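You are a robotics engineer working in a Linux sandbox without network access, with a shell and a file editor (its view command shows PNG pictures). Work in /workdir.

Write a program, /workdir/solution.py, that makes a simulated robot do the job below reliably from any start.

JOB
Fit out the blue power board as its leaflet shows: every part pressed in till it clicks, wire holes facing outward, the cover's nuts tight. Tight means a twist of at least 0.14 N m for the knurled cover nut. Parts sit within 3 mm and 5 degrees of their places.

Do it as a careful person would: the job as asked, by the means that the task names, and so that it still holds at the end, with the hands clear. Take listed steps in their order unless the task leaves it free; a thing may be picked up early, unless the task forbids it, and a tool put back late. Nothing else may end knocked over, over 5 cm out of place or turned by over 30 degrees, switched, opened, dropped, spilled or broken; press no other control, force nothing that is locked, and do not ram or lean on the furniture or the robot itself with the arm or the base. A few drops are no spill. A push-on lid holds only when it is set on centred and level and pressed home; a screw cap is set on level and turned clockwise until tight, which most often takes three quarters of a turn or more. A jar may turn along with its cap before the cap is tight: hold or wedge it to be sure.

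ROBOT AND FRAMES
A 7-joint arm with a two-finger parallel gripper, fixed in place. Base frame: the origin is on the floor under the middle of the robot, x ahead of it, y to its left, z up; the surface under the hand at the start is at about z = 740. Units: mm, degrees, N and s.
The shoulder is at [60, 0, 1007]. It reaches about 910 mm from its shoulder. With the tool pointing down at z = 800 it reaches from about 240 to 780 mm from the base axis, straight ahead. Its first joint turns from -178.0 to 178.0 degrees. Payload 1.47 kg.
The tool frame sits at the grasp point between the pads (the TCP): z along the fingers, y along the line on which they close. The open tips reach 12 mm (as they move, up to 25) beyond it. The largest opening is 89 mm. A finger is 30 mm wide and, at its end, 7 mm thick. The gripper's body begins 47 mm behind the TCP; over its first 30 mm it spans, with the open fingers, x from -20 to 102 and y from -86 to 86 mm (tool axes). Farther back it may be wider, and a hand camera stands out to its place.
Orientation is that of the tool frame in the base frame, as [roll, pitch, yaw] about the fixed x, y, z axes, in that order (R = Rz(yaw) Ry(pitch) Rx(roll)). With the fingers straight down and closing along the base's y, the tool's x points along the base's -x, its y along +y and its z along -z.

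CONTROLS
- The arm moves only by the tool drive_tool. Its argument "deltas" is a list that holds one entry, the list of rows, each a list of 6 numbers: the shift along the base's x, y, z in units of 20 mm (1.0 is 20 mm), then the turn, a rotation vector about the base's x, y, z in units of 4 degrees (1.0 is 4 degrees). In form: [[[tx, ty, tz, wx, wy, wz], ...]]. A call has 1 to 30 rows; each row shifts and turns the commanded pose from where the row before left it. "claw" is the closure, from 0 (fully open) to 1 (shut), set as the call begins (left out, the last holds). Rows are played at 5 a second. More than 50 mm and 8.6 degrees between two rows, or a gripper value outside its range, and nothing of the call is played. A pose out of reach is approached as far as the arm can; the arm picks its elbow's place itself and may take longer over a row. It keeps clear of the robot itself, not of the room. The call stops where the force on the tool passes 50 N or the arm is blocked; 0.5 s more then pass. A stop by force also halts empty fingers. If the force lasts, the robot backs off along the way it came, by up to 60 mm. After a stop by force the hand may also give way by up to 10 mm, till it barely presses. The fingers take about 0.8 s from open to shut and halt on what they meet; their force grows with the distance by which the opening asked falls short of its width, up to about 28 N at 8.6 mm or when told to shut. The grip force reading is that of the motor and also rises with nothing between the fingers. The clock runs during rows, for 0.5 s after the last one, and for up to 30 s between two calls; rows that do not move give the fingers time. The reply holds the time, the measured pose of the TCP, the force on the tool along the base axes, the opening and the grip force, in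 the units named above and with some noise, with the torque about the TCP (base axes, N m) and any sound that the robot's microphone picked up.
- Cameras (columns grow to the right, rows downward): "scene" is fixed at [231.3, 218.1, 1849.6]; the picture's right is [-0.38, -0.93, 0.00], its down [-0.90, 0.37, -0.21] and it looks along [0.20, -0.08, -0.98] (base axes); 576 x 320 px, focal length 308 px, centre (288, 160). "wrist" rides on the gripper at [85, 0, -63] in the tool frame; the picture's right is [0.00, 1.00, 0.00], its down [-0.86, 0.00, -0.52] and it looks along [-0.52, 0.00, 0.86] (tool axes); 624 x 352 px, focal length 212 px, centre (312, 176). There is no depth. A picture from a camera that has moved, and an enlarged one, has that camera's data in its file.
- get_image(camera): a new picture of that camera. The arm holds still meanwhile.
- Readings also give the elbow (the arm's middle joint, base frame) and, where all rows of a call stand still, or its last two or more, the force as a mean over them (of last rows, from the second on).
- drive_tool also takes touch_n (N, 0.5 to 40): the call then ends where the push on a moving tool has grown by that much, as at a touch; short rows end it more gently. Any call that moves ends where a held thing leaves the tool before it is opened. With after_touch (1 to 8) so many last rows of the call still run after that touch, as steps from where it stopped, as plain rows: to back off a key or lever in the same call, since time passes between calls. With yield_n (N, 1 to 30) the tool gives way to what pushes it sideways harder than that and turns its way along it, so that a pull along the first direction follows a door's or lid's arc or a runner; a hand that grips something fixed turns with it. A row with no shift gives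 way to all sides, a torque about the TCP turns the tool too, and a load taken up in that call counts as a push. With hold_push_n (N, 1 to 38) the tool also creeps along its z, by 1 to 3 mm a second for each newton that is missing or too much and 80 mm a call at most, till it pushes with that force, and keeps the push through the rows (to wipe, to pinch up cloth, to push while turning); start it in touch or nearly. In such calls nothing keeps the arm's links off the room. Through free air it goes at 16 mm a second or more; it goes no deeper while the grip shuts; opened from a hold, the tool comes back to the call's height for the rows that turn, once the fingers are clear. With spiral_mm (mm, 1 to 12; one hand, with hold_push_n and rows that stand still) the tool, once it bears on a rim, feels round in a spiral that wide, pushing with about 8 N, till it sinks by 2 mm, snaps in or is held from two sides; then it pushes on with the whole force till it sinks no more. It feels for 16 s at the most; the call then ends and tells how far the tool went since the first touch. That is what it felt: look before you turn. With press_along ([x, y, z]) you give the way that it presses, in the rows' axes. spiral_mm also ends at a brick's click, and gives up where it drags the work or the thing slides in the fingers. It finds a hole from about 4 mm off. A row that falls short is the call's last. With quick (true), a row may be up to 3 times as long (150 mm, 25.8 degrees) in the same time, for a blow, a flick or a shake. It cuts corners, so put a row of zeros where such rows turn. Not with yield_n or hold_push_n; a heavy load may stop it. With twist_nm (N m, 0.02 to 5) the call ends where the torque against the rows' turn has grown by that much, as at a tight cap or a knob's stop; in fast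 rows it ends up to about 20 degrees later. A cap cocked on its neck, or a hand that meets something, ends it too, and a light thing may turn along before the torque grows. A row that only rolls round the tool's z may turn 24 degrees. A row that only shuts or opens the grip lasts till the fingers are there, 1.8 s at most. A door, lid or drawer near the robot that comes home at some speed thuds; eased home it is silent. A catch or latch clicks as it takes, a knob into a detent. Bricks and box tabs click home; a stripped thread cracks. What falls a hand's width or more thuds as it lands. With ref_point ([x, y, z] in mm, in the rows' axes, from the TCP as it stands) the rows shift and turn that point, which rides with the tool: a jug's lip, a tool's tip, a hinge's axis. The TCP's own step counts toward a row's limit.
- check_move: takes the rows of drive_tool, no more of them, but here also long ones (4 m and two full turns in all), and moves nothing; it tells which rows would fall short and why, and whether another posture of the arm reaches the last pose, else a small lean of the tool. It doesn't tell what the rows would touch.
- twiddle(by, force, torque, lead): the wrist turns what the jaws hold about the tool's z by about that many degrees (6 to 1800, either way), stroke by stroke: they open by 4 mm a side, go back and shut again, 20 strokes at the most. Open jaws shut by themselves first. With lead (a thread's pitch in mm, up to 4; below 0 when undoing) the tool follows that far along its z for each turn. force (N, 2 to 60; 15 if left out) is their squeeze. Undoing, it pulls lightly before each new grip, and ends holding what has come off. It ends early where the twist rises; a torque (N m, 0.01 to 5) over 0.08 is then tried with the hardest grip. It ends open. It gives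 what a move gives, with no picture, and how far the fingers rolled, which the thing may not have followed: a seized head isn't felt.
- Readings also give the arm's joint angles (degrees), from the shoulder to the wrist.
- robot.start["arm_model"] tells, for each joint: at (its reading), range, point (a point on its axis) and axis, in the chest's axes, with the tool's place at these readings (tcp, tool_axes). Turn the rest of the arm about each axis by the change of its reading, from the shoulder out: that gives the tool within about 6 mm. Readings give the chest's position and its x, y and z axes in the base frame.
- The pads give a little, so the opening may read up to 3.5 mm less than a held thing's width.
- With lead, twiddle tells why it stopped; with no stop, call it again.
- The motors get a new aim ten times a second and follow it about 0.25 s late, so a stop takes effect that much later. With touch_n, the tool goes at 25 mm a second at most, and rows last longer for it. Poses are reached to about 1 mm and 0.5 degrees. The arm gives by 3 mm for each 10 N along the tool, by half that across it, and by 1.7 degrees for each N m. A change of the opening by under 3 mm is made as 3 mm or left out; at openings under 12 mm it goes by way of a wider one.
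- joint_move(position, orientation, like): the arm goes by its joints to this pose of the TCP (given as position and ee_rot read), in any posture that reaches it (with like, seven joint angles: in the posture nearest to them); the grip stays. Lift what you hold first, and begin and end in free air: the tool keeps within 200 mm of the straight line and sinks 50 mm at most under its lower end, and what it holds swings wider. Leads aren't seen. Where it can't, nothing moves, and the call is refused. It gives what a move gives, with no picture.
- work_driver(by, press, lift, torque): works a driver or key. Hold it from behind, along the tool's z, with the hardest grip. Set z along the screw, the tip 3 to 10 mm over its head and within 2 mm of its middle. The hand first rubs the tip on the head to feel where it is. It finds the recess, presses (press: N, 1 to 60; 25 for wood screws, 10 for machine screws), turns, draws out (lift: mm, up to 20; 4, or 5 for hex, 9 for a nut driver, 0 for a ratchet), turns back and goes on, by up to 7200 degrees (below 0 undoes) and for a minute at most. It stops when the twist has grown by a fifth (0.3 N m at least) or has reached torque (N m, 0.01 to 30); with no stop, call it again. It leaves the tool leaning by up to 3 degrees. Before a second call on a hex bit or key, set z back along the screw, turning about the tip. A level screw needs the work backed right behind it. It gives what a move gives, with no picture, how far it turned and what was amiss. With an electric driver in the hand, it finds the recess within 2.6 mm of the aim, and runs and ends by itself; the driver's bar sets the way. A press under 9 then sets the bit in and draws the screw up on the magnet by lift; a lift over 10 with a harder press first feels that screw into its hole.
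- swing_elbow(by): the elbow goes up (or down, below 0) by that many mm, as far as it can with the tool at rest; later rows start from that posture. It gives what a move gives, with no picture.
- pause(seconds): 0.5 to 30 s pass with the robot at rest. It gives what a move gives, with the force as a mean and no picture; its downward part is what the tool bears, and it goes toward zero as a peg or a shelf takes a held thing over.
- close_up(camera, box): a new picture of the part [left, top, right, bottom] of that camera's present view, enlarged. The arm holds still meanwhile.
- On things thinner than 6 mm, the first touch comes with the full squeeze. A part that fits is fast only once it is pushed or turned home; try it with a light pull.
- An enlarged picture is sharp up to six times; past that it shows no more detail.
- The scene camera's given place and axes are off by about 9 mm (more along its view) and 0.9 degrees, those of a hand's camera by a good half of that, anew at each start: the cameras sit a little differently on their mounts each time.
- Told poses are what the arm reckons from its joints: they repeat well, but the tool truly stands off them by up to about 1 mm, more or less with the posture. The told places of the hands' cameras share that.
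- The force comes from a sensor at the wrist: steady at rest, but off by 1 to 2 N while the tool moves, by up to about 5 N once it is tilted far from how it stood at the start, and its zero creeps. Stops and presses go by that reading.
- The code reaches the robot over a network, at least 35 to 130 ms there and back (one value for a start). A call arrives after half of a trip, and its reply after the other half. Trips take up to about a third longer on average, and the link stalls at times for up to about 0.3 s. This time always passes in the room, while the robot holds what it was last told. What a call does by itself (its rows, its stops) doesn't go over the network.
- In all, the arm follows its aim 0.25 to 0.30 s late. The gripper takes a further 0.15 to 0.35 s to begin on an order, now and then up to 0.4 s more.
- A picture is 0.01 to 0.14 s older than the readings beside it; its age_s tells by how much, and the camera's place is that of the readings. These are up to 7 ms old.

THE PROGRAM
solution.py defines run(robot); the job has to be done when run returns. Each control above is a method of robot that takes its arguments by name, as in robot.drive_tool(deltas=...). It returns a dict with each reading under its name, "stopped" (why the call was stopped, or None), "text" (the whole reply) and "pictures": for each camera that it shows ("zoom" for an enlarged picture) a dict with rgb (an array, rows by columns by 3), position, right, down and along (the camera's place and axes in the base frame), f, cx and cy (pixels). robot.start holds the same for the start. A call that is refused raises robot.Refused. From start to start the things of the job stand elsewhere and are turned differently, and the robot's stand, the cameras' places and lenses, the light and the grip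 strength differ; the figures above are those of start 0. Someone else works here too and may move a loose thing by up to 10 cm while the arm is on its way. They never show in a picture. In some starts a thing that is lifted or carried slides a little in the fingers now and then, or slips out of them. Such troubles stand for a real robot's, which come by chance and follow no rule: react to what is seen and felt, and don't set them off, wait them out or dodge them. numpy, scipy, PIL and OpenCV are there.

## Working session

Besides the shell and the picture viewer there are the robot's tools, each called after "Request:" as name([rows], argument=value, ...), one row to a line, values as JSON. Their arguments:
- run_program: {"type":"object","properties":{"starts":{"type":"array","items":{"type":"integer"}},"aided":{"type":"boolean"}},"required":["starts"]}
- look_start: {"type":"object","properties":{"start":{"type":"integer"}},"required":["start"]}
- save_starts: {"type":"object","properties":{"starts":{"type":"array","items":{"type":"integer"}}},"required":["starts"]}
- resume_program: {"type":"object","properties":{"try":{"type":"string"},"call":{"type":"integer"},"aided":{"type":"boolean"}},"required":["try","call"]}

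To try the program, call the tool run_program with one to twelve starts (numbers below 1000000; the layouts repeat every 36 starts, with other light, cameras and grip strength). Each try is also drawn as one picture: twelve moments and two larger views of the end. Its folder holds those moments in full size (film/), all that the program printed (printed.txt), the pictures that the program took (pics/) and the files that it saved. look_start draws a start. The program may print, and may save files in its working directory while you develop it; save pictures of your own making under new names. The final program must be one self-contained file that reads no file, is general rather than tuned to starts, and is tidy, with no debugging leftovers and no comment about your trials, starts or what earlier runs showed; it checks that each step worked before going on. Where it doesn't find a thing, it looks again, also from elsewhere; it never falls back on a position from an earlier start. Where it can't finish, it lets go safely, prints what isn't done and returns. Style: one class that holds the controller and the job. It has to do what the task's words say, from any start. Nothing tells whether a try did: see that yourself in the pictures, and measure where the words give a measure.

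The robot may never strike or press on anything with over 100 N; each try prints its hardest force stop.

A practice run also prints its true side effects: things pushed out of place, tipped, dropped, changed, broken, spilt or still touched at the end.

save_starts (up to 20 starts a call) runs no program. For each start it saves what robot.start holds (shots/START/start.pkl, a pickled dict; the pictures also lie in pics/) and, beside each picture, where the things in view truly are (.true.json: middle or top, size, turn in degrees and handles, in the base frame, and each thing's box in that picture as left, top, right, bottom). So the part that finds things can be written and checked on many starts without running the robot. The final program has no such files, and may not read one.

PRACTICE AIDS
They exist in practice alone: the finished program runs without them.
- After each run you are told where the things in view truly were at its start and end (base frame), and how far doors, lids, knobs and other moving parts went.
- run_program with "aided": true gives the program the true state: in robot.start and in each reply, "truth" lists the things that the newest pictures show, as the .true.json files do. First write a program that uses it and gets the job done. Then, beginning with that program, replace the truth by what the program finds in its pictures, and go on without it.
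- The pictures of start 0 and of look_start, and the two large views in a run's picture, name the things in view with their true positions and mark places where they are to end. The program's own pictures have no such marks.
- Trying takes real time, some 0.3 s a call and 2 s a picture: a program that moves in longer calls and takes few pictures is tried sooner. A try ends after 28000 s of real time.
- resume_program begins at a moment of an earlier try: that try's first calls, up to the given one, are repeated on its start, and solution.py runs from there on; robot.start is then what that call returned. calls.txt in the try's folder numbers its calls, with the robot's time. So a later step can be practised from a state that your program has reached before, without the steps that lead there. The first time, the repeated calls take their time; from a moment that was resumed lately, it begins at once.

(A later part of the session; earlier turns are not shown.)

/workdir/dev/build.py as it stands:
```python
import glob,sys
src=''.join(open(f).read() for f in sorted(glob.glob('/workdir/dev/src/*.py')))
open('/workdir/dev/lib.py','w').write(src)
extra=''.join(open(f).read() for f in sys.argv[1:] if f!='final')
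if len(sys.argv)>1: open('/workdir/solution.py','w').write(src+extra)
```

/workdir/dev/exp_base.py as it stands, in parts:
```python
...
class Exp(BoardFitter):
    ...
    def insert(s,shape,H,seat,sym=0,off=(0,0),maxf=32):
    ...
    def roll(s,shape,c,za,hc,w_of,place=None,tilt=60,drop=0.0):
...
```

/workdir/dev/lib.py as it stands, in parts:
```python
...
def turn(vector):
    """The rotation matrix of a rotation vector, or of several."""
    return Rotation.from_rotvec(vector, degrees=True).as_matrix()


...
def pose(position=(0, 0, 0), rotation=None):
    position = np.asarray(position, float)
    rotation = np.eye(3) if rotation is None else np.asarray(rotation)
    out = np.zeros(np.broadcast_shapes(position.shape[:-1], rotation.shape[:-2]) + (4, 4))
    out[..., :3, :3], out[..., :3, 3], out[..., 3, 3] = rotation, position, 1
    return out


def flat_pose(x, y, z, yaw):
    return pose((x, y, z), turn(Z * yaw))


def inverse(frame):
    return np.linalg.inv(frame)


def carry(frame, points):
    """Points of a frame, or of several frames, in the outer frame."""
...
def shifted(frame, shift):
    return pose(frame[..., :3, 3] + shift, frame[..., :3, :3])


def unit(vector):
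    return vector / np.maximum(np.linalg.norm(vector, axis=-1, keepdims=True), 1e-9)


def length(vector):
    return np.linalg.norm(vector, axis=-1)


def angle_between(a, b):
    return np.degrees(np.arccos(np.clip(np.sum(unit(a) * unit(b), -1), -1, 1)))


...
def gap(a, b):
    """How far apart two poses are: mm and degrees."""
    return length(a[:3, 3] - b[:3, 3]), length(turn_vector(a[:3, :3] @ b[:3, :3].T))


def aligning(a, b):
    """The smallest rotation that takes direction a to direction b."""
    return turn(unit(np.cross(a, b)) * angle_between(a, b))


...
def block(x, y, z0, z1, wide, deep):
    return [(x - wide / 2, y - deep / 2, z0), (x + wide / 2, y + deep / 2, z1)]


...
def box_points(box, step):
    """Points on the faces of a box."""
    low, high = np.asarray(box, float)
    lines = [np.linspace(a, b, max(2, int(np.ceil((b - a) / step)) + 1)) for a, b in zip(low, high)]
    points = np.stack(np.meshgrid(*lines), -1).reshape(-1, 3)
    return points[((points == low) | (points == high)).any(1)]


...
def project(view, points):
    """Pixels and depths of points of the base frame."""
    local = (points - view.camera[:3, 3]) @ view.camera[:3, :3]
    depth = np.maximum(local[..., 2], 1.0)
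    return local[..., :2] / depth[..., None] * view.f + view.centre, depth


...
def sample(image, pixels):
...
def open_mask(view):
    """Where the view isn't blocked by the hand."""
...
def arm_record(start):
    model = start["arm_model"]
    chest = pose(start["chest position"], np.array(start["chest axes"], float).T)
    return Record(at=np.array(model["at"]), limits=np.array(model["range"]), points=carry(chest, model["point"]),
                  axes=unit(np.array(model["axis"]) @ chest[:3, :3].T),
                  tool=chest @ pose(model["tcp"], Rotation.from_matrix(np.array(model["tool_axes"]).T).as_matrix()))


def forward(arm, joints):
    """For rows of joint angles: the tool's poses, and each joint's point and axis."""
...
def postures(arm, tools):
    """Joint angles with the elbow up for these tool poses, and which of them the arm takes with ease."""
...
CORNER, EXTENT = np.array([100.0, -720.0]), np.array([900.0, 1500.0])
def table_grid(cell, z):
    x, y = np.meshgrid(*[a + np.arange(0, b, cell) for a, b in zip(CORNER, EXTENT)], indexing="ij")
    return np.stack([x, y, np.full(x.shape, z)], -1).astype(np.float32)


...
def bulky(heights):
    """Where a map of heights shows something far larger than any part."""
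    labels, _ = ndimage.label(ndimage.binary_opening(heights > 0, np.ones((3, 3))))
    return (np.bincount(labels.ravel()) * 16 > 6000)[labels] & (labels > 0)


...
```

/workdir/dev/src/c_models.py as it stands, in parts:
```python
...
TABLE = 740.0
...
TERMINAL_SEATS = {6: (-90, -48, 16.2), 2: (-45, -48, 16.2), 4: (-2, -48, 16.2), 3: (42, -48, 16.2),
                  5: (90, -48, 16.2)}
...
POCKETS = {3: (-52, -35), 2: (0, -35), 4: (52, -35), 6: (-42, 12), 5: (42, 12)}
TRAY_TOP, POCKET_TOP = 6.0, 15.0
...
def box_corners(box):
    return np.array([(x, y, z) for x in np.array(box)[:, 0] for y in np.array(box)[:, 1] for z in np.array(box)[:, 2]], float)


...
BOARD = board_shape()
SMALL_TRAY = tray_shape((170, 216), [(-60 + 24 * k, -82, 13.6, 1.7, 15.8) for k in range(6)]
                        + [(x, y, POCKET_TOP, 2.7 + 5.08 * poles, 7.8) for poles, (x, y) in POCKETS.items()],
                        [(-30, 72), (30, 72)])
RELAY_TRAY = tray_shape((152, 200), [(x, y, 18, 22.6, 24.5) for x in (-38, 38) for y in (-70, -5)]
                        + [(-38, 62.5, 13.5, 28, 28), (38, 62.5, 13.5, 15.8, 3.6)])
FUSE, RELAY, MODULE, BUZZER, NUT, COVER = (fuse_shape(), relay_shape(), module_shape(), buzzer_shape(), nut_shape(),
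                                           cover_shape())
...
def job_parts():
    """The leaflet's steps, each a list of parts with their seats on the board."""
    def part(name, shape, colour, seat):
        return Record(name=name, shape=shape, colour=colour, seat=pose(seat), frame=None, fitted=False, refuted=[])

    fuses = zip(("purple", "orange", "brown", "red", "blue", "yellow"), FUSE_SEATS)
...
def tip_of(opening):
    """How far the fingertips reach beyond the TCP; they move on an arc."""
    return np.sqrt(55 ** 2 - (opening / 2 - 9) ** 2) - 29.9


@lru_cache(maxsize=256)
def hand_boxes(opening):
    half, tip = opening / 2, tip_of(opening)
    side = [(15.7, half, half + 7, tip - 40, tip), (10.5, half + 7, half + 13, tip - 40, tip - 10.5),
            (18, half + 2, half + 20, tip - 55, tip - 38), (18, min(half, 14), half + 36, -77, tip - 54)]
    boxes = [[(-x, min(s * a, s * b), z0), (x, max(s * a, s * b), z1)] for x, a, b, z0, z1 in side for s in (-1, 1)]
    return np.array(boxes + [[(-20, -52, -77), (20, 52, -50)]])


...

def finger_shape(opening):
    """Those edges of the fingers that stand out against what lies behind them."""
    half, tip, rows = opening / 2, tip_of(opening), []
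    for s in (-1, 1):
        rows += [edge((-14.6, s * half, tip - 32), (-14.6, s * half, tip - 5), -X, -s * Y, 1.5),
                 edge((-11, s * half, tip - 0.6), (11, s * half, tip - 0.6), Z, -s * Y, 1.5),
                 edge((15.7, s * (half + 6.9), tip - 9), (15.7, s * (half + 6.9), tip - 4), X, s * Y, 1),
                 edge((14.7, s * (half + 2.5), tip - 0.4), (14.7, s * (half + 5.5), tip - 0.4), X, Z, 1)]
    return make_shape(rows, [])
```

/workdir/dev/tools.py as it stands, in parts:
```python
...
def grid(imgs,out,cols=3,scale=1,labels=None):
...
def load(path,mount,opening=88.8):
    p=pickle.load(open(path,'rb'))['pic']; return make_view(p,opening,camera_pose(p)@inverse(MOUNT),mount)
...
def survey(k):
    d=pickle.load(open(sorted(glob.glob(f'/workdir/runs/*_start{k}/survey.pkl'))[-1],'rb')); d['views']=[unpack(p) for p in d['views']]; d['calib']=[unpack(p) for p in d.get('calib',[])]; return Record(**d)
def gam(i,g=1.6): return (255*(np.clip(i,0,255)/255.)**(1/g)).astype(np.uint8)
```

```bash
cd /workdir; ls runs/012_start36 | grep png | tail -18 | tr '\n' ' '; sed -n '/^def run/,$p' runs/012_start36/solution.py | tail -42 | cut -c1-260; tail -32 runs/012_start36/printed.txt | cut -c1-170
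```

```text
x26_hover.png x27_seated.png x28_cover.png x29_cover.png x30_cover.png x31_coverhand.png x32_coverhover.png x33_coverhole.png x34_coverhole.png x35_coveron.png x36_find.png x37_hand.png x38_nuthover.png x39_nuton.png x40_find.png x41_hand.png x42_nuthover.png x43_nuton.png def run(robot):
    s=Exp(robot); s.calib()
    B=s.find_board(flat_pose(545,53,740,-89))
    R=np.array([turn(Z*y)@turn(Y*t) for y in range(0,180,8) for t in range(-40,41,8)])
    tray=flat_pose(583.2,-207,740,-90)
    for c,n,k in(((452,-309,742),5,1),((356,-325,742),4,0)):
        S=s.roll(FUSE,c,7,.7,None,place=[tray@flat_pose(*POCKETS[n],15+1,y) for y in(90,-90)],drop=2)
        if S is None: continue
        P=s.find(FUSE,S[:3,3]+Z*0,rots=R)
        c=carry(P,(0,0,6)); a=P[:3,1]*np.sign(P[1,1]); T=pose((c[0],c[1],756.5+tip_of(5)),hand_down(bearing_of(a)))
        Pv=flat_pose(c[0],c[1],P[2,3],yaw_of(P)); H=s.take(T,5,FUSE,Pv,14)
        s.insert(FUSE,H,FUSE_SEATS[k],0 if (inverse(H)[0,1]>0) else 180,off=(k*1.2,0)); s.grip(88.8)
    for shape,c,za,hc,seat,off in((RELAY,(345,166,754),14,6,RELAY_SEATS[1],(0,0)),(RELAY,(540,404,754),14,6,RELAY_SEATS[0],(1.5,0)),(TERMINALS[5],(380,-76,747),11,2,TERMINAL_SEATS[5],(0,1.5))):
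        S=s.roll(shape,c,za,hc,None)
        if S is None: continue
        P=s.find(shape,carry(S,shape.middle))
        if P[2,2]<.95: continue
        ax=P[:3,1]; w=28 if shape is RELAY else 29
        q,ok=postures(s.arm,s.down_grasp(P,ax,5,w)[None]); ax=ax if ok[0] else -ax
        H=s.take(s.down_grasp(P,ax,5,w),w,shape,P); s.insert(shape,H,seat,off=off); s.grip(88.8)
    # cover
    C=flat_pose(665,76,740,-89); V=[s.look((665,76,750),a,e,230,2) for a,e in((90,30),(-90,30),(0,0))]
    for v in V: s.save('cover',v,(COVER,C))
    T=s.down_grasp(C,C[:3,0],3,34); s.grip(48); s.go(T,T[2,3]+70); s.grip(0,9); s.say('cover'); H=inverse(s.tool)@C; s.shift(Z*70); s.say('lift')
    s.save('coverhand',s.picture(),(COVER,s.tool@H))
    S=s.board@flat_pose(-26,0,SHOULDER-12,0); T=shifted(S,Z*22)@inverse(H); s.go(T,T[2,3]+30); s.settle(T)
    s.save('coverhover',s.picture(),(COVER,s.tool@H),(BOARD,s.board))
    for x in(-87,87): s.save('coverhole',s.picture(carry(s.tool@H,(x,0,12)),5),(COVER,s.tool@H),(BOARD,s.board))
    for k in range(4):
        s.shift(-Z*8,2,touch_n=2); s.say('cover down'); print((inverse(s.board)@s.tool@H)[:3,3])
        if s.reply['stopped']: break
    s.grip(44); s.shift(Z*60); s.grip(88.8); s.save('coveron',s.look(S[:3,3],90,40,230,2))
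    for c,u in(((438,59,746),-113),((421,-211,746),61)):
        P=s.find(NUT,c,[Z]); H=s.take(s.down_grasp(P,X,2.5,22),22,NUT,flat_pose(*P[:2,3],740,0))
        top=carry(s.board,(u,0,STUD_TOP)); T=pose(top+Z*6-DOWN@H[:3,3],DOWN); s.go(T,T[2,3]+40); s.settle(T); s.save('nuthover',s.picture(top,4),(NUT,s.tool@H),(BOARD,s.board))
        s.shift(-Z*20,2,touch_n=3); s.say('nut touch'); print((inverse(s.board)@s.tool@H)[:3,3])
        for k in range(4):
            s.note(robot.twiddle(by=1440,force=15,torque=0.2,lead=0.8)); s.say('tw'); print((inverse(s.board)@s.tool@H)[:3,3],s.reply['ft_torque'],[k for k in s.reply],s.extra())
            if s.reply['stopped'] or 'twist' in s.reply['text']: break
        s.shift(Z*40); s.grip(88.8); s.save('nuton',s.look(top,90,60,200,5))
cover down 424.4 [544.4  78.1 789.4] F [-0.1  0.2  0.9] w 33.8 27.3 | stopped in row 2: the force on the tool changed by as much as was asked; the commanded pose now lies
[-25.78   0.48  21.61]
find [[51.17, 0.73], [50.37, 0.73], [49.91, 0.72]] [437.79  58.73 747.22] low 740.7426375687552 up [0.01 0.01 1.  ] yaw -32.81526276448894 [[ 0.31 -0.31 -0.  ]
 [ 0.15 -0.18  0.03]
 [-0.03  0.06 -0.04]]
down 453.5 [438.2  58.9 767.5] F [-0.1  0.1  0.4] w 33.5 0.0 | None []
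shut 456.3 [438.3  58.9 767.6] F [-0.2  -0.07  0.22] w 20.5 27.5 | None []
lift 457.4 [438.2  58.9 817.7] F [ 0.  -0.1 -0.5] w 20.5 28.2 | None []
inhand [-0.27 -0.05  0.07] [-0.4  -0.27 -0.  ] (np.float64(27.31135768453892), np.float64(0.6092689593291208))
nut touch 468.4 [542.7 165.6 808.9] F [-0.7  0.2  0.7] w 20.5 28.3 | stopped in row 10: the force on the tool changed by as much as was asked; the commanded pose now lies
[-112.88   -0.14   40.31]
tw 531.9 [541.8 165.8 805.3] F [-0.47  0.24  0.06] w 31.3 0.0 | None ['fingers rolled: 1070.0', 'strokes: 7']
[-112.97    0.11   36.7 ] [-0.05, -0.04, 0.0] ['stopped', 'text', 'clock', 'position', 'ee_rot', 'wrist_force', 'mean force', 'ft_torque', 'grip_width', 'gripper_force', 
tw 592.7 [542.5 165.4 803.5] F [-0.74 -0.1  -0.26] w 31.3 0.0 | None ['fingers rolled: 900.0', 'strokes: 6']
[-112.91    0.94   34.91] [-0.01, -0.14, 0.0] ['stopped', 'text', 'clock', 'position', 'ee_rot', 'wrist_force', 'mean force', 'ft_torque', 'grip_width', 'gripper_force', 
tw 636.9 [542.5 165.4 802.5] F [-0.84 -0.13 -0.16] w 31.7 0.1 | the twist at the wrist rose to the torque asked for ['fingers rolled: 205.0', 'strokes: 5', 'stopped: the 
[-112.76   -0.54   33.92] [0.04, -0.13, -0.01] ['stopped', 'text', 'clock', 'position', 'ee_rot', 'wrist_force', 'mean force', 'ft_torque', 'grip_width', 'gripper_force',
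find [[51.11, 0.73], [50.53, 0.73], [50.33, 0.73]] [ 421.05 -210.76  747.1 ] low 740.6904610833831 up [0. 0. 1.] yaw -122.40384512547826 [[ 0.09 -0.08 -0.01]
 [-0.03  0.13 -0.1 ]
 [-0.05  0.01  0.05]]
down 662.0 [ 420.5 -210.   768.5] F [-0.7  0.   0.3] w 34.6 0.1 | None []
shut 664.8 [ 420.9 -210.9  768.3] F [-0.66  0.01  0.11] w 22.0 27.5 | None []
lift 665.8 [ 420.5 -210.5  818.5] F [-0.8  0.  -0.2] w 22.0 28.4 | None []
inhand [-0.79  0.12  0.68] [-0.51 -0.46  0.32] (np.float64(43.16597303626871), np.float64(0.6412764584141389))
nut touch 676.1 [546.6  -8.2 817.5] F [-1.2 -0.1  0.2] w 22.0 28.2 | stopped in row 6: the force on the tool changed by as much as was asked; the commanded pose now lies 
[60.78  0.24 48.27]
tw 738.6 [546.7  -9.  814.9] F [-0.68  0.29 -0.3 ] w 33.8 0.0 | None ['fingers rolled: 1090.0', 'strokes: 7']
[61.65  1.38 45.67] [-0.01, -0.06, -0.01] ['stopped', 'text', 'clock', 'position', 'ee_rot', 'wrist_force', 'mean force', 'ft_torque', 'grip_width', 'gripper_force', 'joi
tw 798.9 [546.4  -9.  812.4] F [-0.26  0.13 -0.99] w 32.8 0.0 | None ['fingers rolled: 880.0', 'strokes: 6']
[61.4   1.22 43.17] [-0.05, -0.06, 0.0] ['stopped', 'text', 'clock', 'position', 'ee_rot', 'wrist_force', 'mean force', 'ft_torque', 'grip_width', 'gripper_force', 'joint
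tw 843.2 [546.1  -9.  811.2] F [-0.7   0.1  -0.31] w 33.5 0.1 | the twist at the wrist rose to the torque asked for ['fingers rolled: 393.0', 'strokes: 5', 'stopped: the 
[60.89 -0.   41.98] [0.0, -0.08, -0.01] ['stopped', 'text', 'clock', 'position', 'ee_rot', 'wrist_force', 'mean force', 'ft_torque', 'grip_width', 'gripper_force', 'joint
```

```bash
cd /workdir; grep -h "commanded pose now" -r runs/012_start36/calls.txt | head -2 | cut -c1-400; head -3 runs/012_start36/calls.txt | cut -c1-200; cd dev; python3 - <<'E'
from tools import *
I=[]
for n in ('x28_cover','x30_cover','x31_coverhand','x32_coverhover','x33_coverhole','x34_coverhole'):
    I.append(gam(pickle.load(open(f'/workdir/runs/012_start36/{n}.pkl','rb'))['rgb'],1.3))
grid(I,'/workdir/pics/a.png',2)
E
```

```text
1 3.6 s joint_move
2 5.6 s drive_tool
3 5.7 s close_up
```

View /workdir/pics/a.png

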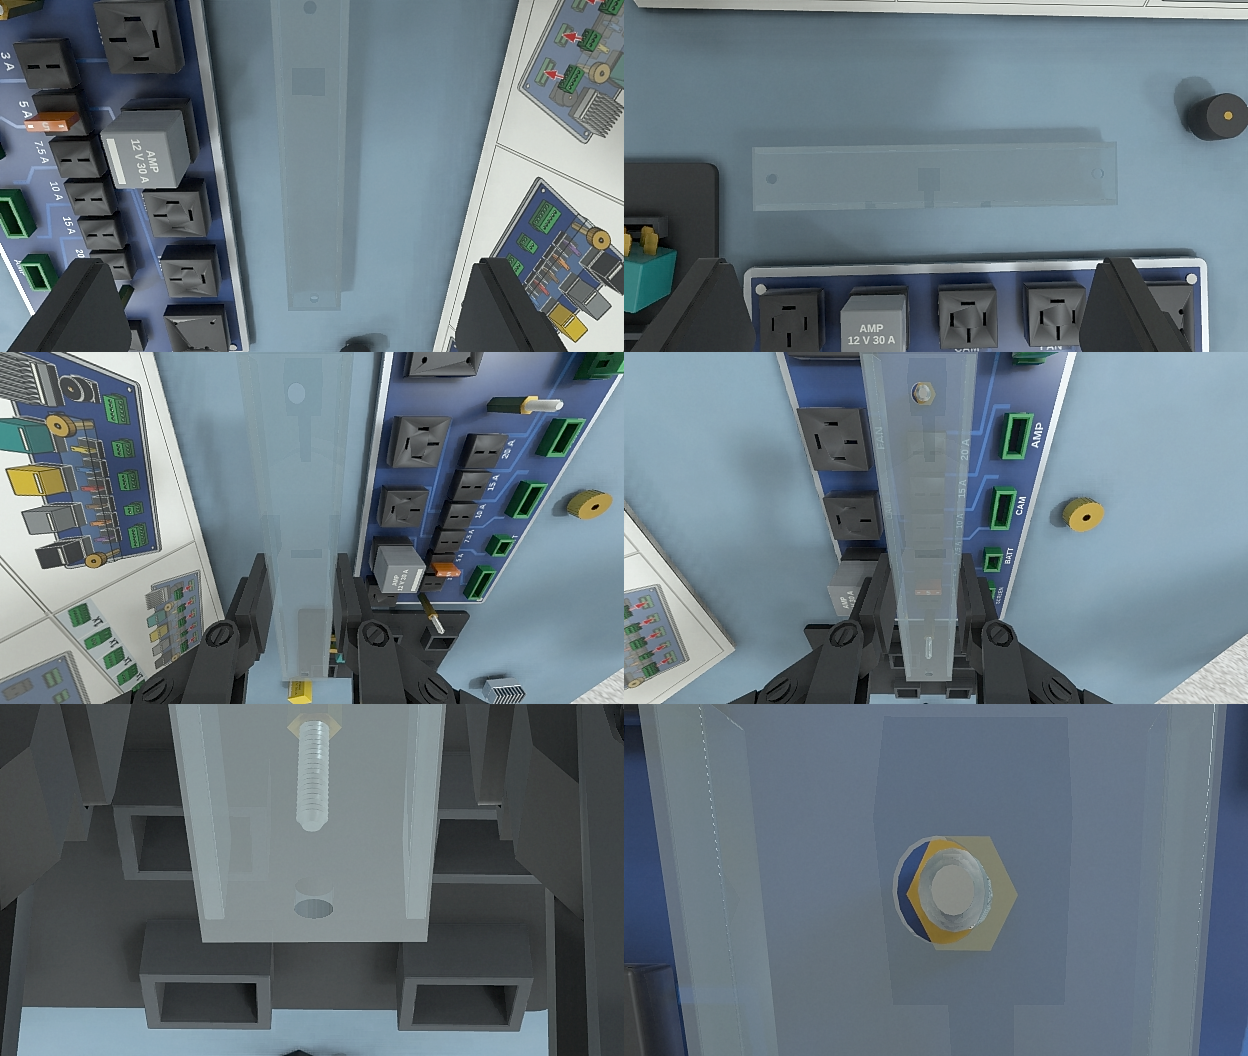

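```bash
cd /workdir/dev; cat > src/h_plan.py <<'E'
# ---------------------------------------------------------------- what stands in the way

def skin(shape):
    """Points all over a shape, with the space about its pins and the lead-ins of its sockets."""
    if not hasattr(shape, "skin"):
        boxes = shape.boxes.copy()
        boxes[:, 1, 2] = np.maximum(boxes[:, 1, 2], 0)
        if hasattr(shape, "plate"):
            boxes[:, 0, 2] = boxes[:, 1, 2] = boxes[:, 1, 2] + 1.5 * (boxes[:, 1, 2] > 10)
        shape.skin = np.vstack([box_points(box, 0.7) for box in boxes])
    return shape.skin


def cells(heights, points):
    scale = heights.shape[0] / EXTENT[0]
    return tuple(np.clip(((points[..., k] - CORNER[k]) * scale + 0.5).astype(np.int32), 0, heights.shape[k] - 1)
                 for k in range(2))


def widened(heights, reach):
    return cv2.dilate(heights, cv2.getStructuringElement(cv2.MORPH_ELLIPSE, (2 * reach + 1,) * 2))


def footprint(things, margin):
    """Where these things stand, in cells of 4 mm."""
    mask = np.zeros((EXTENT / 4).astype(int), np.uint8)
    for thing in things:
        mask[cells(mask, carry(thing.frame, skin(thing.shape)))] = 1
    return widened(mask, margin // 4) > 0


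def strangers(heights, things):
    """What of the carved heights is no known thing's fringe. What has no back is taken for a wall."""
    solid = ndimage.binary_opening(heights > 0, np.ones((3, 3))) & (bulky(heights) | ~footprint(things, 16))
    closed = ndimage.binary_closing(np.pad(solid, 4, mode="edge"), np.ones((7, 7)))[4:-4, 4:-4]
    wall = np.logical_and.accumulate(closed[::-1], 0)[::-1] | np.logical_and.accumulate(closed[:, ::-1], 1)[:, ::-1]
    return np.where(wall, 500, heights * solid).astype(np.float32)


def make_terrain(things, foreign):
    """Heights above the table: as they are, and widened for fingers, hand and arm to keep away by."""
    grid = table_grid(4, TABLE)
    before = (grid[..., 0] < 290) & (np.abs(grid[..., 1]) < 450) & bulky(foreign)
    fine = np.roll(np.kron(foreign * ~before, np.ones((4, 4), np.float32)), (-2, -2), (0, 1))
    for thing in things:
        points = carry(thing.frame, skin(thing.shape))
        np.maximum.at(fine, cells(fine, points), (points[:, 2] - TABLE).astype(np.float32))
    coarse = widened(fine, 2)[::4, ::4].copy()
    return Record(fine=fine, snug=widened(fine, 1), roomy=widened(fine, 4), wide=widened(coarse, 4),
                  arm=widened(coarse, 15), room=4 * ndimage.distance_transform_edt((coarse == 0) & ~before))


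def clearance(heights, points):
    """How high the lowest of these points (the last axis but one) is above a map of heights."""
    return (points[..., 2] - TABLE - heights[cells(heights, points)]).min(-1)


def hand_room(terrain, tools, openings, fingers="snug"):
    """How high the hand is above what is under it, at any of these openings."""
    room = np.inf
    for opening in openings:
        tips, rest = hand_points(round(opening))
        room = np.minimum(room, clearance(getattr(terrain, fingers), carry(tools, tips)))
    return np.minimum(room, clearance(terrain.roomy, carry(tools, rest)) - 3)


def reachable(arm, terrain, tools):
    """The postures for these tool poses, and which of them the arm can take clear of everything."""
    joints, good = postures(arm, tools)
    return joints, good & (arm_room(arm, terrain, joints) > 0)


def arm_room(arm, terrain, joints):
    points = forward(arm, joints)[1]
    forearm = points[:, 5, None] + np.linspace(0, 1, 5)[:, None] * (points[:, 3] - points[:, 5])[:, None]
    return clearance(terrain.arm, forearm) - 60


# ---------------------------------------------------------------- grasps

FIT, STAND, LAY, FETCH = range(4)
STEEPEST, PAD = 66, 15.0


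def bearing_spots(shape, frame, closing):
    """Points of a part's body that the pads may bear on, and the width of a patch of them all."""
    low, high = shape.body
    way = closing @ frame[:3, :3]
    if shape.radial and abs(way[2]) < 0.5:
        return np.linspace(Z * low[2], Z * high[2], 25), high[2] - low[2]
    across = np.argmax(np.abs(way))
    steps = (np.mgrid[:9, :9].reshape(2, -1).T - 4) / 9 * (0.5 if across == 2 else 1)
    spots = np.insert(steps, across, 0, 1) * (high - low)
    return spots + (low + high) / 2, np.sqrt(np.prod(np.delete(np.ptp(spots, axis=0), across))) * 9 / 8


def jaw_options(part):
    """Ways to close the jaws on a part: the direction, the part's pose once they have squared it,
    the corners that they have to span, and a cost."""
    shape, frame = part.shape, part.frame
    body, middle = box_corners(shape.body), carry(frame, shape.body.mean(0))
    if shape.radial:
        level = unit(np.cross(frame[:3, 2], Z + 0.001 * X))
        for angle in range(0, 180, 15):
            closing = turn(frame[:3, 2] * angle) @ level
            if abs(closing[2]) < 0.55:
                yield closing, frame, shape.hulls[0], 3 * abs(closing[2])
    for k in (2,) if shape.radial else (0, 1, 2):
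        axis, corners, cost = frame[:3, k], shape.corners if k == 2 else body, 5.0 * (k == 2)
        slope = abs(90 - angle_between(axis, Z))
        if 3 < slope < 42:
            yield axis, frame, corners, cost + slope / 25
        for skew in (0, -14, 14, -28, 28) * bool(slope < (52 if shape is FUSE else 25)):
            closing = turn(Z * skew) @ unit(axis * (1, 1, 0))
            spin = aligning(axis, closing)
            yield (closing, pose(middle - spin @ middle, spin) @ frame, corners,
                   cost + (slope > 3) * (0.5 + slope / 30) + abs(skew) / 6)


def grasp_rotations(closing, axis):
    """The tool's rotations with its jaws along closing, and the way up between its pads."""
    up = unit(Z - closing * closing[2])
    side = np.cross(closing, up)
    along = np.degrees(np.arctan2(axis @ side, axis @ up))
    backs = [np.cos(a) * up + np.sin(a) * side for a in np.radians(np.r_[-65:66:5, along])]
    return up, side, np.array([np.c_[np.cross(back, jaws), jaws, -back] for back in backs
                               if angle_between(back, Z) < STEEPEST for jaws in (closing, -closing)])


def floor_room(shape, held, opening, up):
    """How high the hand stays above the table when it sets a held part down with this side up."""
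    corners = np.vstack([box_corners(box) for box in list(hand_boxes(round(opening))) + HAND_REAR])
    way = held[..., :3, :3] @ up
    margin = 4.0 * (corners[:, 2] < -20)
    return (way @ corners.T - margin).min(-1) - np.sum(way * held[..., :3, 3], -1) - (shape.corners @ up).min()


def lying_sides(shape, held):
    """The sides that a held part may be laid down with, facing up."""
    if shape.radial:
        return [unit(-held[2, :3] * (1, 1, 0) + 1e-6 * X)]
    return [X, -X] if shape is FUSE else [X, -X, Y, -Y]


def resting_ways(shape, held, opening):
    """How a part that is held so can be put down: purpose, the side that is then up, and a cost."""
    ways = [(STAND, Z)] + [(LAY, side) for side in lying_sides(shape, held)] + [(FETCH, -Z)] * (shape is not FUSE)
    for purpose, up in ways:
        way = held[:3, :3] @ up
        tilt = angle_between(way, -Z)
        least = -7.5 if purpose == STAND and shape is FUSE else 1.2 - 1.5 * (shape is FUSE)
        if tilt < 56 and abs(way[1]) < 0.3 and floor_room(shape, held, opening, up) > least:
            yield purpose, up, 4.5 * purpose + max(0, tilt - 30) / 12


def fitting(shape, held, opening):
    """Whether a part that is held so can be pressed in from above."""
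    back = inverse(held)
    tips = carry(back, [(side * PAD, 0, tip_of(opening)) for side in (-1, 1)])
    return angle_between(held[:3, 2], -Z) < 13 and tips[:, 2].min() > shape.body[0, 2] - 1.5 + 4 * (shape.pins > 0)


def grasps_of(part, arm, terrain):
    """All ways to take a part that seem clear of the terrain, each with a cost."""
    shape, grasps = part.shape, []
    for closing, squared, corners, cost in jaw_options(part):
        reach = carry(part.frame, corners) @ closing
        width, centre = np.ptp(carry(squared, corners) @ closing), carry(squared, shape.body.mean(0))
        centre = centre + closing * ((reach.min() + reach.max()) / 2 - centre @ closing)
        spots, patch = bearing_spots(shape, squared, closing)
        spots, tip = carry(squared, spots), tip_of(width)
        up, side, rotations = grasp_rotations(closing, squared[:3, 2])
        good = reachable(arm, terrain, pose(centre - rotations[:, :, 2] * tip, rotations))[1]
        top, depths = (spots @ up).max(), np.array([4.5, 7.5, 10, 13, 17, 21.0])
        offsets = np.arange(-16, 16.1, 2)
        for rotation in rotations[good]:
            drop = PAD * abs(rotation[:, 0] @ up)
            deepest = pose(centre + offsets[:, None] * side + up * (top - depths[-1] + drop - centre @ up)
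                           - rotation[:, 2] * tip, rotation)
            for play, fingers, dear in ((10, "roomy", 0), (9, "snug", 0.8), (4.5, "snug", 2.0)):
                opening = np.ptp(reach) + play
                lift = (0.6 - hand_room(terrain, deepest, (width, opening), fingers)) / up[2]
                lifts = np.maximum(lift[:, None], depths[-1] - depths)
                tools = shifted(deepest[:, None], lifts[..., None] * up)
                local = (spots - tools[..., None, :3, 3]) @ rotation
                inset = 2.5 if len(spots) == 25 else 0
                borne = (np.abs(local[..., 0]) < PAD - inset) & (local[..., 2] < tip - 0.3 - inset * drop / PAD)
                size = patch * borne.mean(-1) ** (1 if inset else 0.5)
                aside = np.abs(np.sum(borne * (local[..., 0] - local[..., 0].mean(-1, keepdims=True)), -1)
                               / np.maximum(borne.sum(-1), 1))
                costs = (cost + dear + 14 / np.maximum(size, 0.1) + 0.08 * aside + 0.02 * np.abs(local[..., 0].mean(-1))
                         + 0.5 * (lift[:, None] > lifts - 0.1) + max(0, angle_between(rotation[:, 2], -Z) - 58) / 8)
                fresh = np.diff(lifts, prepend=99) < -0.5
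                for i, j in np.argwhere((size > 3.2) & fresh & (local[..., 2].min(-1) > tip - 36)):
                    grasps.append(Record(tool=tools[i, j], squared=squared, width=width, opening=opening, up=up,
                                         fingers=fingers, cost=costs[i, j]))
    return grasps


E
python3 - <<'E'
s=open('src/c_models.py').read()
a=s.index('@lru_cache(maxsize=256)\ndef hand_points'); b=s.index('def finger_shape')
s=s[:a]+'''HAND_REAR = [[(45, -24, -105), (104, 24, -48)], [(-38, -52, -150), (38, 52, -77)], [(-42, -42, -250), (42, 42, -150)]]


@lru_cache(maxsize=256)
def hand_points(opening):
    """Points all over the fingers, and over the rest of the hand with the camera and the flange."""
    boxes = list(hand_boxes(opening)) + HAND_REAR
    tips = np.vstack([box_points(box, 2.4) for box in boxes[:4]])
    rest = np.vstack([box_points(box, 7 if k < 5 else 12) for k, box in enumerate(boxes[4:])])
    return tips[(tips[:, 2] > tips[:, 2].max() - 22) | (np.arange(len(tips)) % 3 == 0)], rest


'''+s[b:]
open('src/c_models.py','w').write(s)
E
cat > p.py <<'E'
from tools import *
start=pickle.load(open('/workdir/shots/0/start.pkl','rb')); arm=arm_record(start)
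def world(k):
    w=pickle.load(open(f'/workdir/dev/w{k}.pkl','rb')); steps=job_parts(); parts=[p for s in steps for p in s]
    F=[Record(shape=sh,frame=f,colour=None) for sh,f in zip((BOARD,SMALL_TRAY,RELAY_TRAY),w['F'])]
    for p in parts: p.frame=w['parts'].get(p.name,w['cover'])
    return F,parts,strangers(w['H'],F+parts)
if __name__=='__main__':
    F,parts,fo=world(int(sys.argv[1])); print([len(x) for x in hand_points(30)])
    for p in parts[:20:2]:
        t=time.time(); T=make_terrain(F+[q for q in parts if q is not p],fo); t1=time.time()-t; G=grasps_of(p,arm,T)
        print(p.name,p.frame[2,:3],len(G),round(t1,2),round(time.time()-t,2),min([g.cost for g in G],default=None))
E
python3 build.py; export OMP_NUM_THREADS=1 OPENBLAS_NUM_THREADS=1; python3 p.py 14
```

```text
[1380, 1854]
purple fuse [ 0.92 -0.35  0.19] 299 0.05 2.16 7.338625021184457
brown fuse [1.   0.06 0.06] 542 0.06 1.99 3.5598065179608436
blue fuse [0.93 0.04 0.37] 120 0.05 1.7 6.102381474998165/workdir/dev/lib.py:365: RuntimeWarning: invalid value encountered in sqrt
  return np.sqrt(55 ** 2 - (opening / 2 - 9) ** 2) - 29.9
numpy/linalg/_linalg.py:2431: RuntimeWarning: invalid value encountered in det
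  r = _umath_linalg.det(a, signature=signature)
Traceback (most recent call last):
  File "/workdir/dev/p.py", line 11, in <module>
    t=time.time(); T=make_terrain(F+[q for q in parts if q is not p],fo); t1=time.time()-t; G=grasps_of(p,arm,T)
                                                                                              ~~~~~~~~~^^^^^^^^^
  File "/workdir/dev/lib.py", line 1315, in grasps_of
    good = reachable(arm, terrain, pose(centre - rotations[:, :, 2] * tip, rotations))[1]
           ~~~~~~~~~^^^^^^^^^^^^^^^^^^^^^^^^^^^^^^^^^^^^^^^^^^^^^^^^^^^^^^^^^^^^^^^^^^
  File "/workdir/dev/lib.py", line 1211, in reachable
    joints, good = postures(arm, tools)
                   ~~~~~~~~^^^^^^^^^^^^
  File "/workdir/dev/lib.py", line 911, in postures
    twist = np.radians(turn_vector(tools[:, :3, :3] @ np.swapaxes(frame[:, :3, :3], 1, 2)))
                       ~~~~~~~~~~~^^^^^^^^^^^^^^^^^^^^^^^^^^^^^^^^^^^^^^^^^^^^^^^^^^^^^^^^
  File "/workdir/dev/lib.py", line 22, in turn_vector
    return Rotation.from_matrix(matrix).as_rotvec(degrees=True)
           ~~~~~~~~~~~~~~~~~~~~^^^^^^^^
  File "scipy/spatial/transform/_rotation.pyx", line 1159, in scipy.spatial.transform._rotation.Rotation.from_matrix
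numpy.linalg.LinAlgError: SVD did not converge
```

```bash
cd /workdir/dev; cat > q.py <<'E'
from tools import *
for k in (14,3,12,28):
    d=survey(k); H=pickle.load(open(f'w{k}.pkl','rb'))['H']; js=np.arange(170,215,4); foot=np.array([100+4*np.flatnonzero((H[:,j]==0)).max()+2 for j in js]); ys=-720+4*js; c=np.polyfit(ys,foot,1); best=[]
    y,z=np.meshgrid(np.arange(-20,150,1.5),np.arange(15,110,1.5))
    for lean in range(0,50,2):
      for off in(-4,0,4,8):
        P=np.stack([np.polyval(c,y)+off+z*np.tan(np.radians(lean)),y,z+740],-1); A=[];W=[]
        for v in d.views[-11:]:
            px,dep=project(v,P); W.append(((px>2)&(px<v.size-3)).all(-1)); A.append(sample(v.soft,px).mean(-1))
        A=np.array(A);W=np.array(W); m=(A*W).sum(0)/np.maximum(W.sum(0),1); g=W.sum(0)>1
        best.append((float((((A-m)**2*W).sum(0)/np.maximum(W.sum(0)-1,1))[g].mean().round()),lean,off,int(g.sum())))
    print(k,c,sorted(best)[:3])
    # rack height
    x,y=np.meshgrid(np.arange(480,700,1.5),np.arange(0,40,1.5)); edge=-720+4*np.flatnonzero(H[120,:130]>0).max(); out=[]
    for y0 in(0,50,100):
      best=[]
      for z in range(5,160,5):
        P=np.stack([x,edge-y-y0,0*x+z+740],-1); A=[];W=[]
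        for v in d.views:
            px,dep=project(v,P); W.append(((px>2)&(px<v.size-3)).all(-1)&(sample(open_mask(v).astype(np.uint8),px)>0)); A.append(sample(v.soft,px).mean(-1))
        A=np.array(A);W=np.array(W); m=(A*W).sum(0)/np.maximum(W.sum(0),1); g=W.sum(0)>1
        if g.sum()>500: best.append((int((((A-m)**2*W).sum(0)/np.maximum(W.sum(0)-1,1))[g].mean()),z))
      out.append(sorted(best)[:2])
    print('   rack',edge,out)
E
python3 q.py
```

```text
14 [  0.37 759.08] [(900.0, 6, -4, 5728), (914.0, 4, -4, 5772), (915.0, 8, -4, 5685)]
   rack -308 [[(127, 20), (162, 15)], [(173, 20), (265, 15)], [(168, 20), (356, 15)]]
3 [ -0.05 836.23] [(1417.0, 0, -4, 4964), (1499.0, 2, -4, 4947), (1576.0, 4, -4, 4924)]
   rack -404 [[(99, 15), (172, 20)], [(190, 20), (216, 15)], [(174, 20), (346, 15)]]
12 [ -0.32 879.65] [(1646.0, 0, 4, 4232), (1658.0, 0, 8, 4040), (1695.0, 0, 0, 4405)]
   rack -208 [[(223, 20), (289, 15)], [(440, 20), (1069, 15)], [(338, 20), (913, 25)]]
28 [  0.6  806.84] [(2377.0, 22, 8, 2661), (2382.0, 24, 8, 2581), (2386.0, 26, 8, 2507)]
   rack -508 [[(36, 15), (57, 20)], [(117, 15), (170, 10)], []]
```

```bash
cd /workdir/dev; cat > q.py <<'E'
from tools import *
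I=[]
for k in (14,3,12,28):
    d=survey(k); H=pickle.load(open(f'w{k}.pkl','rb'))['H']; js=np.arange(130,300); foot=np.array([100+4*np.flatnonzero((H[:,j]==0)).max()+2 for j in js]); ys=-720+4*js
    g=np.abs(foot-np.percentile(foot,25))<14; c=np.polyfit(ys[g],foot[g],1); y0=np.median(ys[g]); best=[]
    y,z=np.meshgrid(np.arange(y0-120,y0+120,1.5),np.arange(15,110,1.5))
    for lean in range(0,50,2):
      for off in(-4,0,4,8,12):
        P=np.stack([np.polyval(c,y)+off+z*np.tan(np.radians(lean)),y,z+740],-1); A=[];W=[]
        for v in d.views[-11:]:
            px,dep=project(v,P); W.append(((px>2)&(px<v.size-3)).all(-1)); A.append(sample(v.soft,px).mean(-1))
        A=np.array(A);W=np.array(W); m=(A*W).sum(0)/np.maximum(W.sum(0),1); g=W.sum(0)>1
        best.append((float((((A-m)**2*W).sum(0)/np.maximum(W.sum(0)-1,1))[g].mean().round()),lean,off,int(g.sum())))
    print(k,c,sorted(best)[:3])
    if k in(14,12): I+=[d.views[10].rgb,d.views[0].rgb]
grid(I,'/workdir/pics/a.png',2)
E
python3 q.py
```

```text
14 [  0.04 745.26] [(195.0, 30, 0, 7916), (208.0, 32, -4, 7930), (228.0, 26, 4, 7945)]
3 [ -0.   773.84] [(169.0, 28, 0, 7509), (177.0, 30, -4, 7514), (212.0, 26, 4, 7498)]
12 [ -0.01 773.71] [(86.0, 30, -4, 7522), (132.0, 28, 0, 7518), (140.0, 26, 0, 7570)]
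28 [  0.02 767.77] [(123.0, 32, -4, 7717), (126.0, 28, 0, 7749), (134.0, 30, 0, 7709)]
```

View /workdir/pics/a.png

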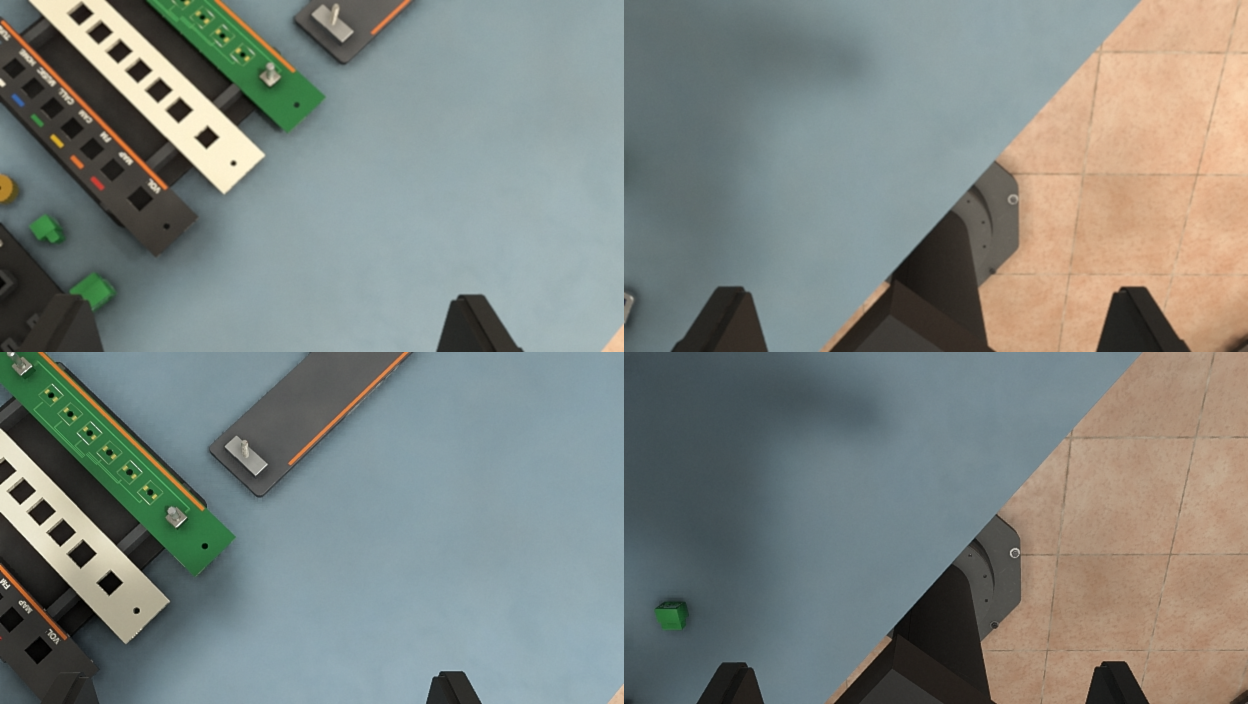

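```bash
cd /workdir/dev; python3 - <<'E'
s=open('src/h_plan.py').read()
a=s.index('def strangers'); b=s.index('def make_terrain')
s=s[:a]+'''def strangers(heights, things):
    """What of the carved heights is no known thing's fringe. What has no back to be seen is the
    leaflet, which leans away, or a wall; the rest is low kit."""
    solid = ndimage.binary_opening(heights > 0, np.ones((3, 3))) & (bulky(heights) | ~footprint(things, 16))
    closed = ndimage.binary_closing(np.pad(solid, 4, mode="edge"), np.ones((7, 7)))[4:-4, 4:-4]
    behind = np.cumsum(np.logical_and.accumulate(closed[::-1], 0)[::-1], 0)
    beside = np.logical_and.accumulate(closed[:, ::-1], 1)[:, ::-1] & (table_grid(4, 0)[..., 1] > 450)
    heights = np.where(behind, 8 + 8.5 * behind, np.minimum(heights, 36) * solid)
    return np.where(beside, 600, heights).astype(np.float32)


'''+s[b:]
s=s.replace('''    for k in (2,) if shape.radial else (0, 1, 2):''','''    for k in (2,) if shape.radial else (1,) if shape is COVER else (0, 1, 2):''')
s=s.replace('''for skew in (0, -14, 14, -28, 28) * bool(slope < (52 if shape is FUSE else 25)):''','''for skew in (0, -14, 14, -28, 28)[:1 if shape is COVER else 5] * bool(slope < (52 if shape is FUSE else 25)):''')
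s+='''def seats_of(part, board):
    """The poses in which a part is fitted."""
    yaws = range(0, 360, 30 if part.shape is NUT else part.shape.alike)
    return np.array([board.frame @ part.seat @ flat_pose(0, 0, 0, yaw) for yaw in yaws])


def pockets_of(fixtures, terrain):
    """Poses of a fuse over the free pockets that are long enough to stand it in; the trays' come first."""
    board, tray = fixtures[:2]
    places = [(tray, (*POCKETS[poles], POCKET_TOP)) for poles in (4, 5, 6)]
    places += [(board, TERMINAL_SEATS[poles]) for poles in (4, 5, 6)]
    frames = [fixture.frame @ flat_pose(*place, yaw) for fixture, place in places for yaw in (90, -90)]
    return np.array([frame for frame in frames if clearance(terrain.roomy, carry(frame, box_points(
        block(0, 0, 2.5, 2.5, 28, 30), 3))) > 0]).reshape(-1, 4, 4)


def cheapest(arm, terrain, joints, tools, costs, count=150):
    """The index of the tool pose that costs least, the way there included, among those within reach."""
    order = np.argsort(costs)
    for first in range(0, min(len(order), 6 * count), count):
        batch = order[first:first + count]
        there, good = reachable(arm, terrain, np.concatenate([tools[batch], shifted(tools[batch], Z * 60)]))
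        good = good.reshape(2, -1).all(0)
        if good.any():
            total = costs[batch] + np.abs(there[:len(batch)] - joints).max(1) / 120 + strain(arm, there[:len(batch)])
            return batch[np.argmin(np.where(good, total, np.inf))]
    return None


def strain(arm, joints):
    """A cost for postures near the ends of the joints' ranges."""
    return np.maximum(0, 1 - np.minimum(joints - arm.limits[:, 0], arm.limits[:, 1] - joints).min(1) / 20)


def seat_for(scene, part, held, width):
    """The pose in which to fit a part that is held so, or None."""
    if not fitting(part.shape, held, width):
        return None
    frames = seats_of(part, scene.fixtures[0])
    tools = frames @ inverse(held)
    good = hand_room(scene.terrain, tools, (width, width + 5)) > (0.8 if part.shape.pins else -6)
    costs = 1.0 * (hand_room(scene.terrain, tools, (width, width + 6), "roomy") < 1)
    best = cheapest(scene.arm, scene.terrain, scene.joints, tools[good], costs[good])
    return None if best is None else frames[good][best]


def pocket_for(scene, held, width):
    """The pose in which to let a held fuse go over a pocket, as low as the hand allows, or None."""
    frames = pockets_of(scene.fixtures, scene.terrain)
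    lift = np.maximum(-1.0, 1.5 - hand_room(scene.terrain, frames @ inverse(held), (width, width + 8)))
    frames = shifted(frames, lift[:, None] * Z)[lift < 5]
    costs = 0.3 * lift[lift < 5] + 0.25 * np.arange(len(frames))
    best = cheapest(scene.arm, scene.terrain, scene.joints, frames @ inverse(held), costs)
    return None if best is None else frames[best]


def free_spots(scene, count=20):
    """Places on the bare table with room about them, each with a cost."""
    grid = table_grid(4, TABLE)
    costs = np.maximum(0, 130 - scene.terrain.room) / 25 + np.abs(length(grid[..., :2]) - 470) / 60
    costs += 99 * (scene.terrain.room < 36) + length(grid - scene.fixtures[0].frame[:3, 3]) / 300
    spots = []
    for _ in range(count):
        best = np.unravel_index(np.argmin(costs), costs.shape)
        spots.append((grid[best].astype(float), costs[best]))
        costs[length(grid - grid[best]) < 45] = 999
    return [spot for spot in spots if spot[1] < 99]


def next_grasps(shape, frames, up):
    """For a part at rest with this side up: the tool's poses that would bring it nearer to upright."""
    centres = carry(frames, shape.body.mean(0))
    ways = [Z] if abs(up[2]) < 0.5 else [X, -X, Y, -Y]
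    tools = []
    for way in ways:
        outward = frames[:, :3, :3] @ way
        back = unit(outward + Z * (0.58 if up[2] < 0.5 else 1.8))
        jaws = unit(np.cross(outward, Z))
        tools.append(pose(centres + back * 22 + Z * 14, np.stack([np.cross(back, jaws), jaws, -back], -1)))
    return np.stack(tools, 1)


def place_for(scene, shape, held, width, up):
    """The pose in which to set a held part down on the table with this side up, or None."""
    rest = pose(Z * -(shape.corners @ up).min(), aligning(up, Z) if up[2] > -0.99 else turn(X * 180))
    rest[:2, 3] -= carry(rest, shape.middle)[:2]
    places = [(flat_pose(*spot, yaw) @ rest, cost) for spot, cost in free_spots(scene) for yaw in range(0, 360, 20)]
    if not places:
        return None
    frames, costs = map(np.array, zip(*places))
    good = hand_room(scene.terrain, frames @ inverse(held), (width, width + 10), "roomy") > -0.8
    if up[2] < 0.5:
        ahead = next_grasps(shape, frames[good], up)
        tools = ahead.reshape(-1, 4, 4)
        joints, fine = reachable(scene.arm, scene.terrain, tools)
        fine &= hand_room(scene.terrain, tools, (width + 10,), "roomy") > 0
        costs[good] += np.where(fine, 2 * strain(scene.arm, joints), 20).reshape(ahead.shape[:2]).min(1, initial=20)
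    best = cheapest(scene.arm, scene.terrain, scene.joints, frames[good] @ inverse(held), costs[good])
    return None if best is None else frames[good][best]


def choose_grasp(scene, part, to_fit=True):
    """The grasp that brings a part nearest to being fitted, or None."""
    shape, choices = part.shape, []
    for grasp in grasps_of(part, scene.arm, scene.terrain):
        grasp.held = inverse(grasp.tool) @ grasp.squared
        grasp.cost += sum(3.0 for failed in part.failed if gap(failed, grasp.tool)[1] < 25)
        if to_fit and fitting(shape, grasp.held, grasp.width):
            choices.append((grasp.cost + angle_between(grasp.held[:3, 2], -Z) / 3, FIT, grasp))
        ways = [(grasp.cost + cost, purpose, grasp) for purpose, _, cost in resting_ways(shape, grasp.held, grasp.width)]
        choices += sorted(ways, key=lambda way: way[0])[:2]
    choices.sort(key=lambda choice: choice[0])
    tried = {}
    for cost, purpose, grasp in choices:
        kind = purpose, grasp.tool[:3, :3].tobytes()
        tried[kind] = tried.get(kind, 0) + 1
        if tried[kind] > (25 if purpose == FIT else 4):
            continue
        path = shifted(grasp.tool, np.array([0, 6, 12, 24, 40])[:, None] * grasp.up)
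        if (hand_room(scene.terrain, path, (grasp.opening,), grasp.fingers).min() < 0
                or purpose == FIT and seat_for(scene, part, grasp.held, grasp.width) is None
                or purpose == STAND and shape is FUSE and pocket_for(scene, grasp.held, grasp.width) is None):
            continue
        if reachable(scene.arm, scene.terrain, path[::4])[1].all():
            grasp.purpose, grasp.total = purpose, cost
            return grasp
    return None


'''
open('src/h_plan.py','w').write(s)
s=open('src/c_models.py').read()
s=s.replace("fitted=False, refuted=[])","fitted=False,\n                      refuted=[], failed=[])")
open('src/c_models.py','w').write(s)
s=open('p.py').read()
s=s[:s.index("if __name__")]+'''if __name__=='__main__':
  for k in map(int,sys.argv[1:]):
    F,parts,fo=world(k); out=[]; t=time.time()
    for i,p in enumerate(parts):
        T=make_terrain(F+[q for q in parts if q is not p],fo); sc=Record(arm=arm,terrain=T,fixtures=F,joints=np.array([0,0,0,120,0,60,0.]))
        g=choose_grasp(sc,p); out.append(p.name[:2]+p.name.split()[-1][0]+':'+('NONE%s'%p.frame[:3,3].round().tolist() if g is None else 'FSLK'[g.purpose]+'%.1f'%(g.total-4.5*g.purpose)))
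        p.frame=F[0].frame@p.seat
    print(k,round(time.time()-t),' '.join(out),flush=True)
'''
open('p.py','w').write(s)
E
python3 build.py; export OMP_NUM_THREADS=1 OPENBLAS_NUM_THREADS=1; (timeout 550 python3 p.py 14 0 3 4 5 11 > o1.txt 2>&1 & timeout 550 python3 p.py 12 20 24 27 28 31 > o2.txt 2>&1; wait); cat o1.txt o2.txt
```

```text
14 194 puf:L5.0 orf:S6.7 brf:S7.9 ref:S9.0 blf:S6.6 yef:S9.7 coc:F0.8 len:F1.8 rin:F4.0 blr:S3.2 grr:S3.7 yer:S3.2 ter:L0.7 bub:F1.5 mom:S1.3 6 t:S2.3 2 t:L1.3 4 t:S4.0 3 t:L1.2 5 t:S4.1
0 292 puf:L2.7 orf:L2.8 brf:S7.9 ref:F1.9 blf:L4.3 yef:NONE[469.0, -218.0, 754.0] coc:F0.8 len:F1.6 rin:F1.6 blr:L0.6 grr:S1.2 yer:S2.7 ter:S2.4 bub:F1.3 mom:F0.6 6 t:S4.4 2 t:S3.8 4 t:L1.2 3 t:S4.7 5 t:S2.7
12 209 puf:S6.5 orf:S6.6 brf:L6.5 ref:S4.9 blf:L6.4 yef:NONE[764.0, 53.0, 747.0] coc:F0.8 len:F1.7 rin:F1.6 blr:S1.6 grr:S1.3 yer:S2.7 ter:S2.0 bub:S1.1 mom:F1.8 6 t:L1.5 2 t:S4.5 4 t:S4.6 3 t:S2.0 5 t:S2.2
20 256 puf:S5.6 orf:L5.2 brf:L2.9 ref:S4.6 blf:L2.9 yef:S4.5 coc:F0.8 len:F1.6 rin:F1.7 blr:F0.6 grr:S4.4 yer:S2.0 ter:S1.4 bub:F1.3 mom:F0.9 6 t:S2.5 2 t:S2.5 4 t:L1.2 3 t:S4.9 5 t:S4.2
```

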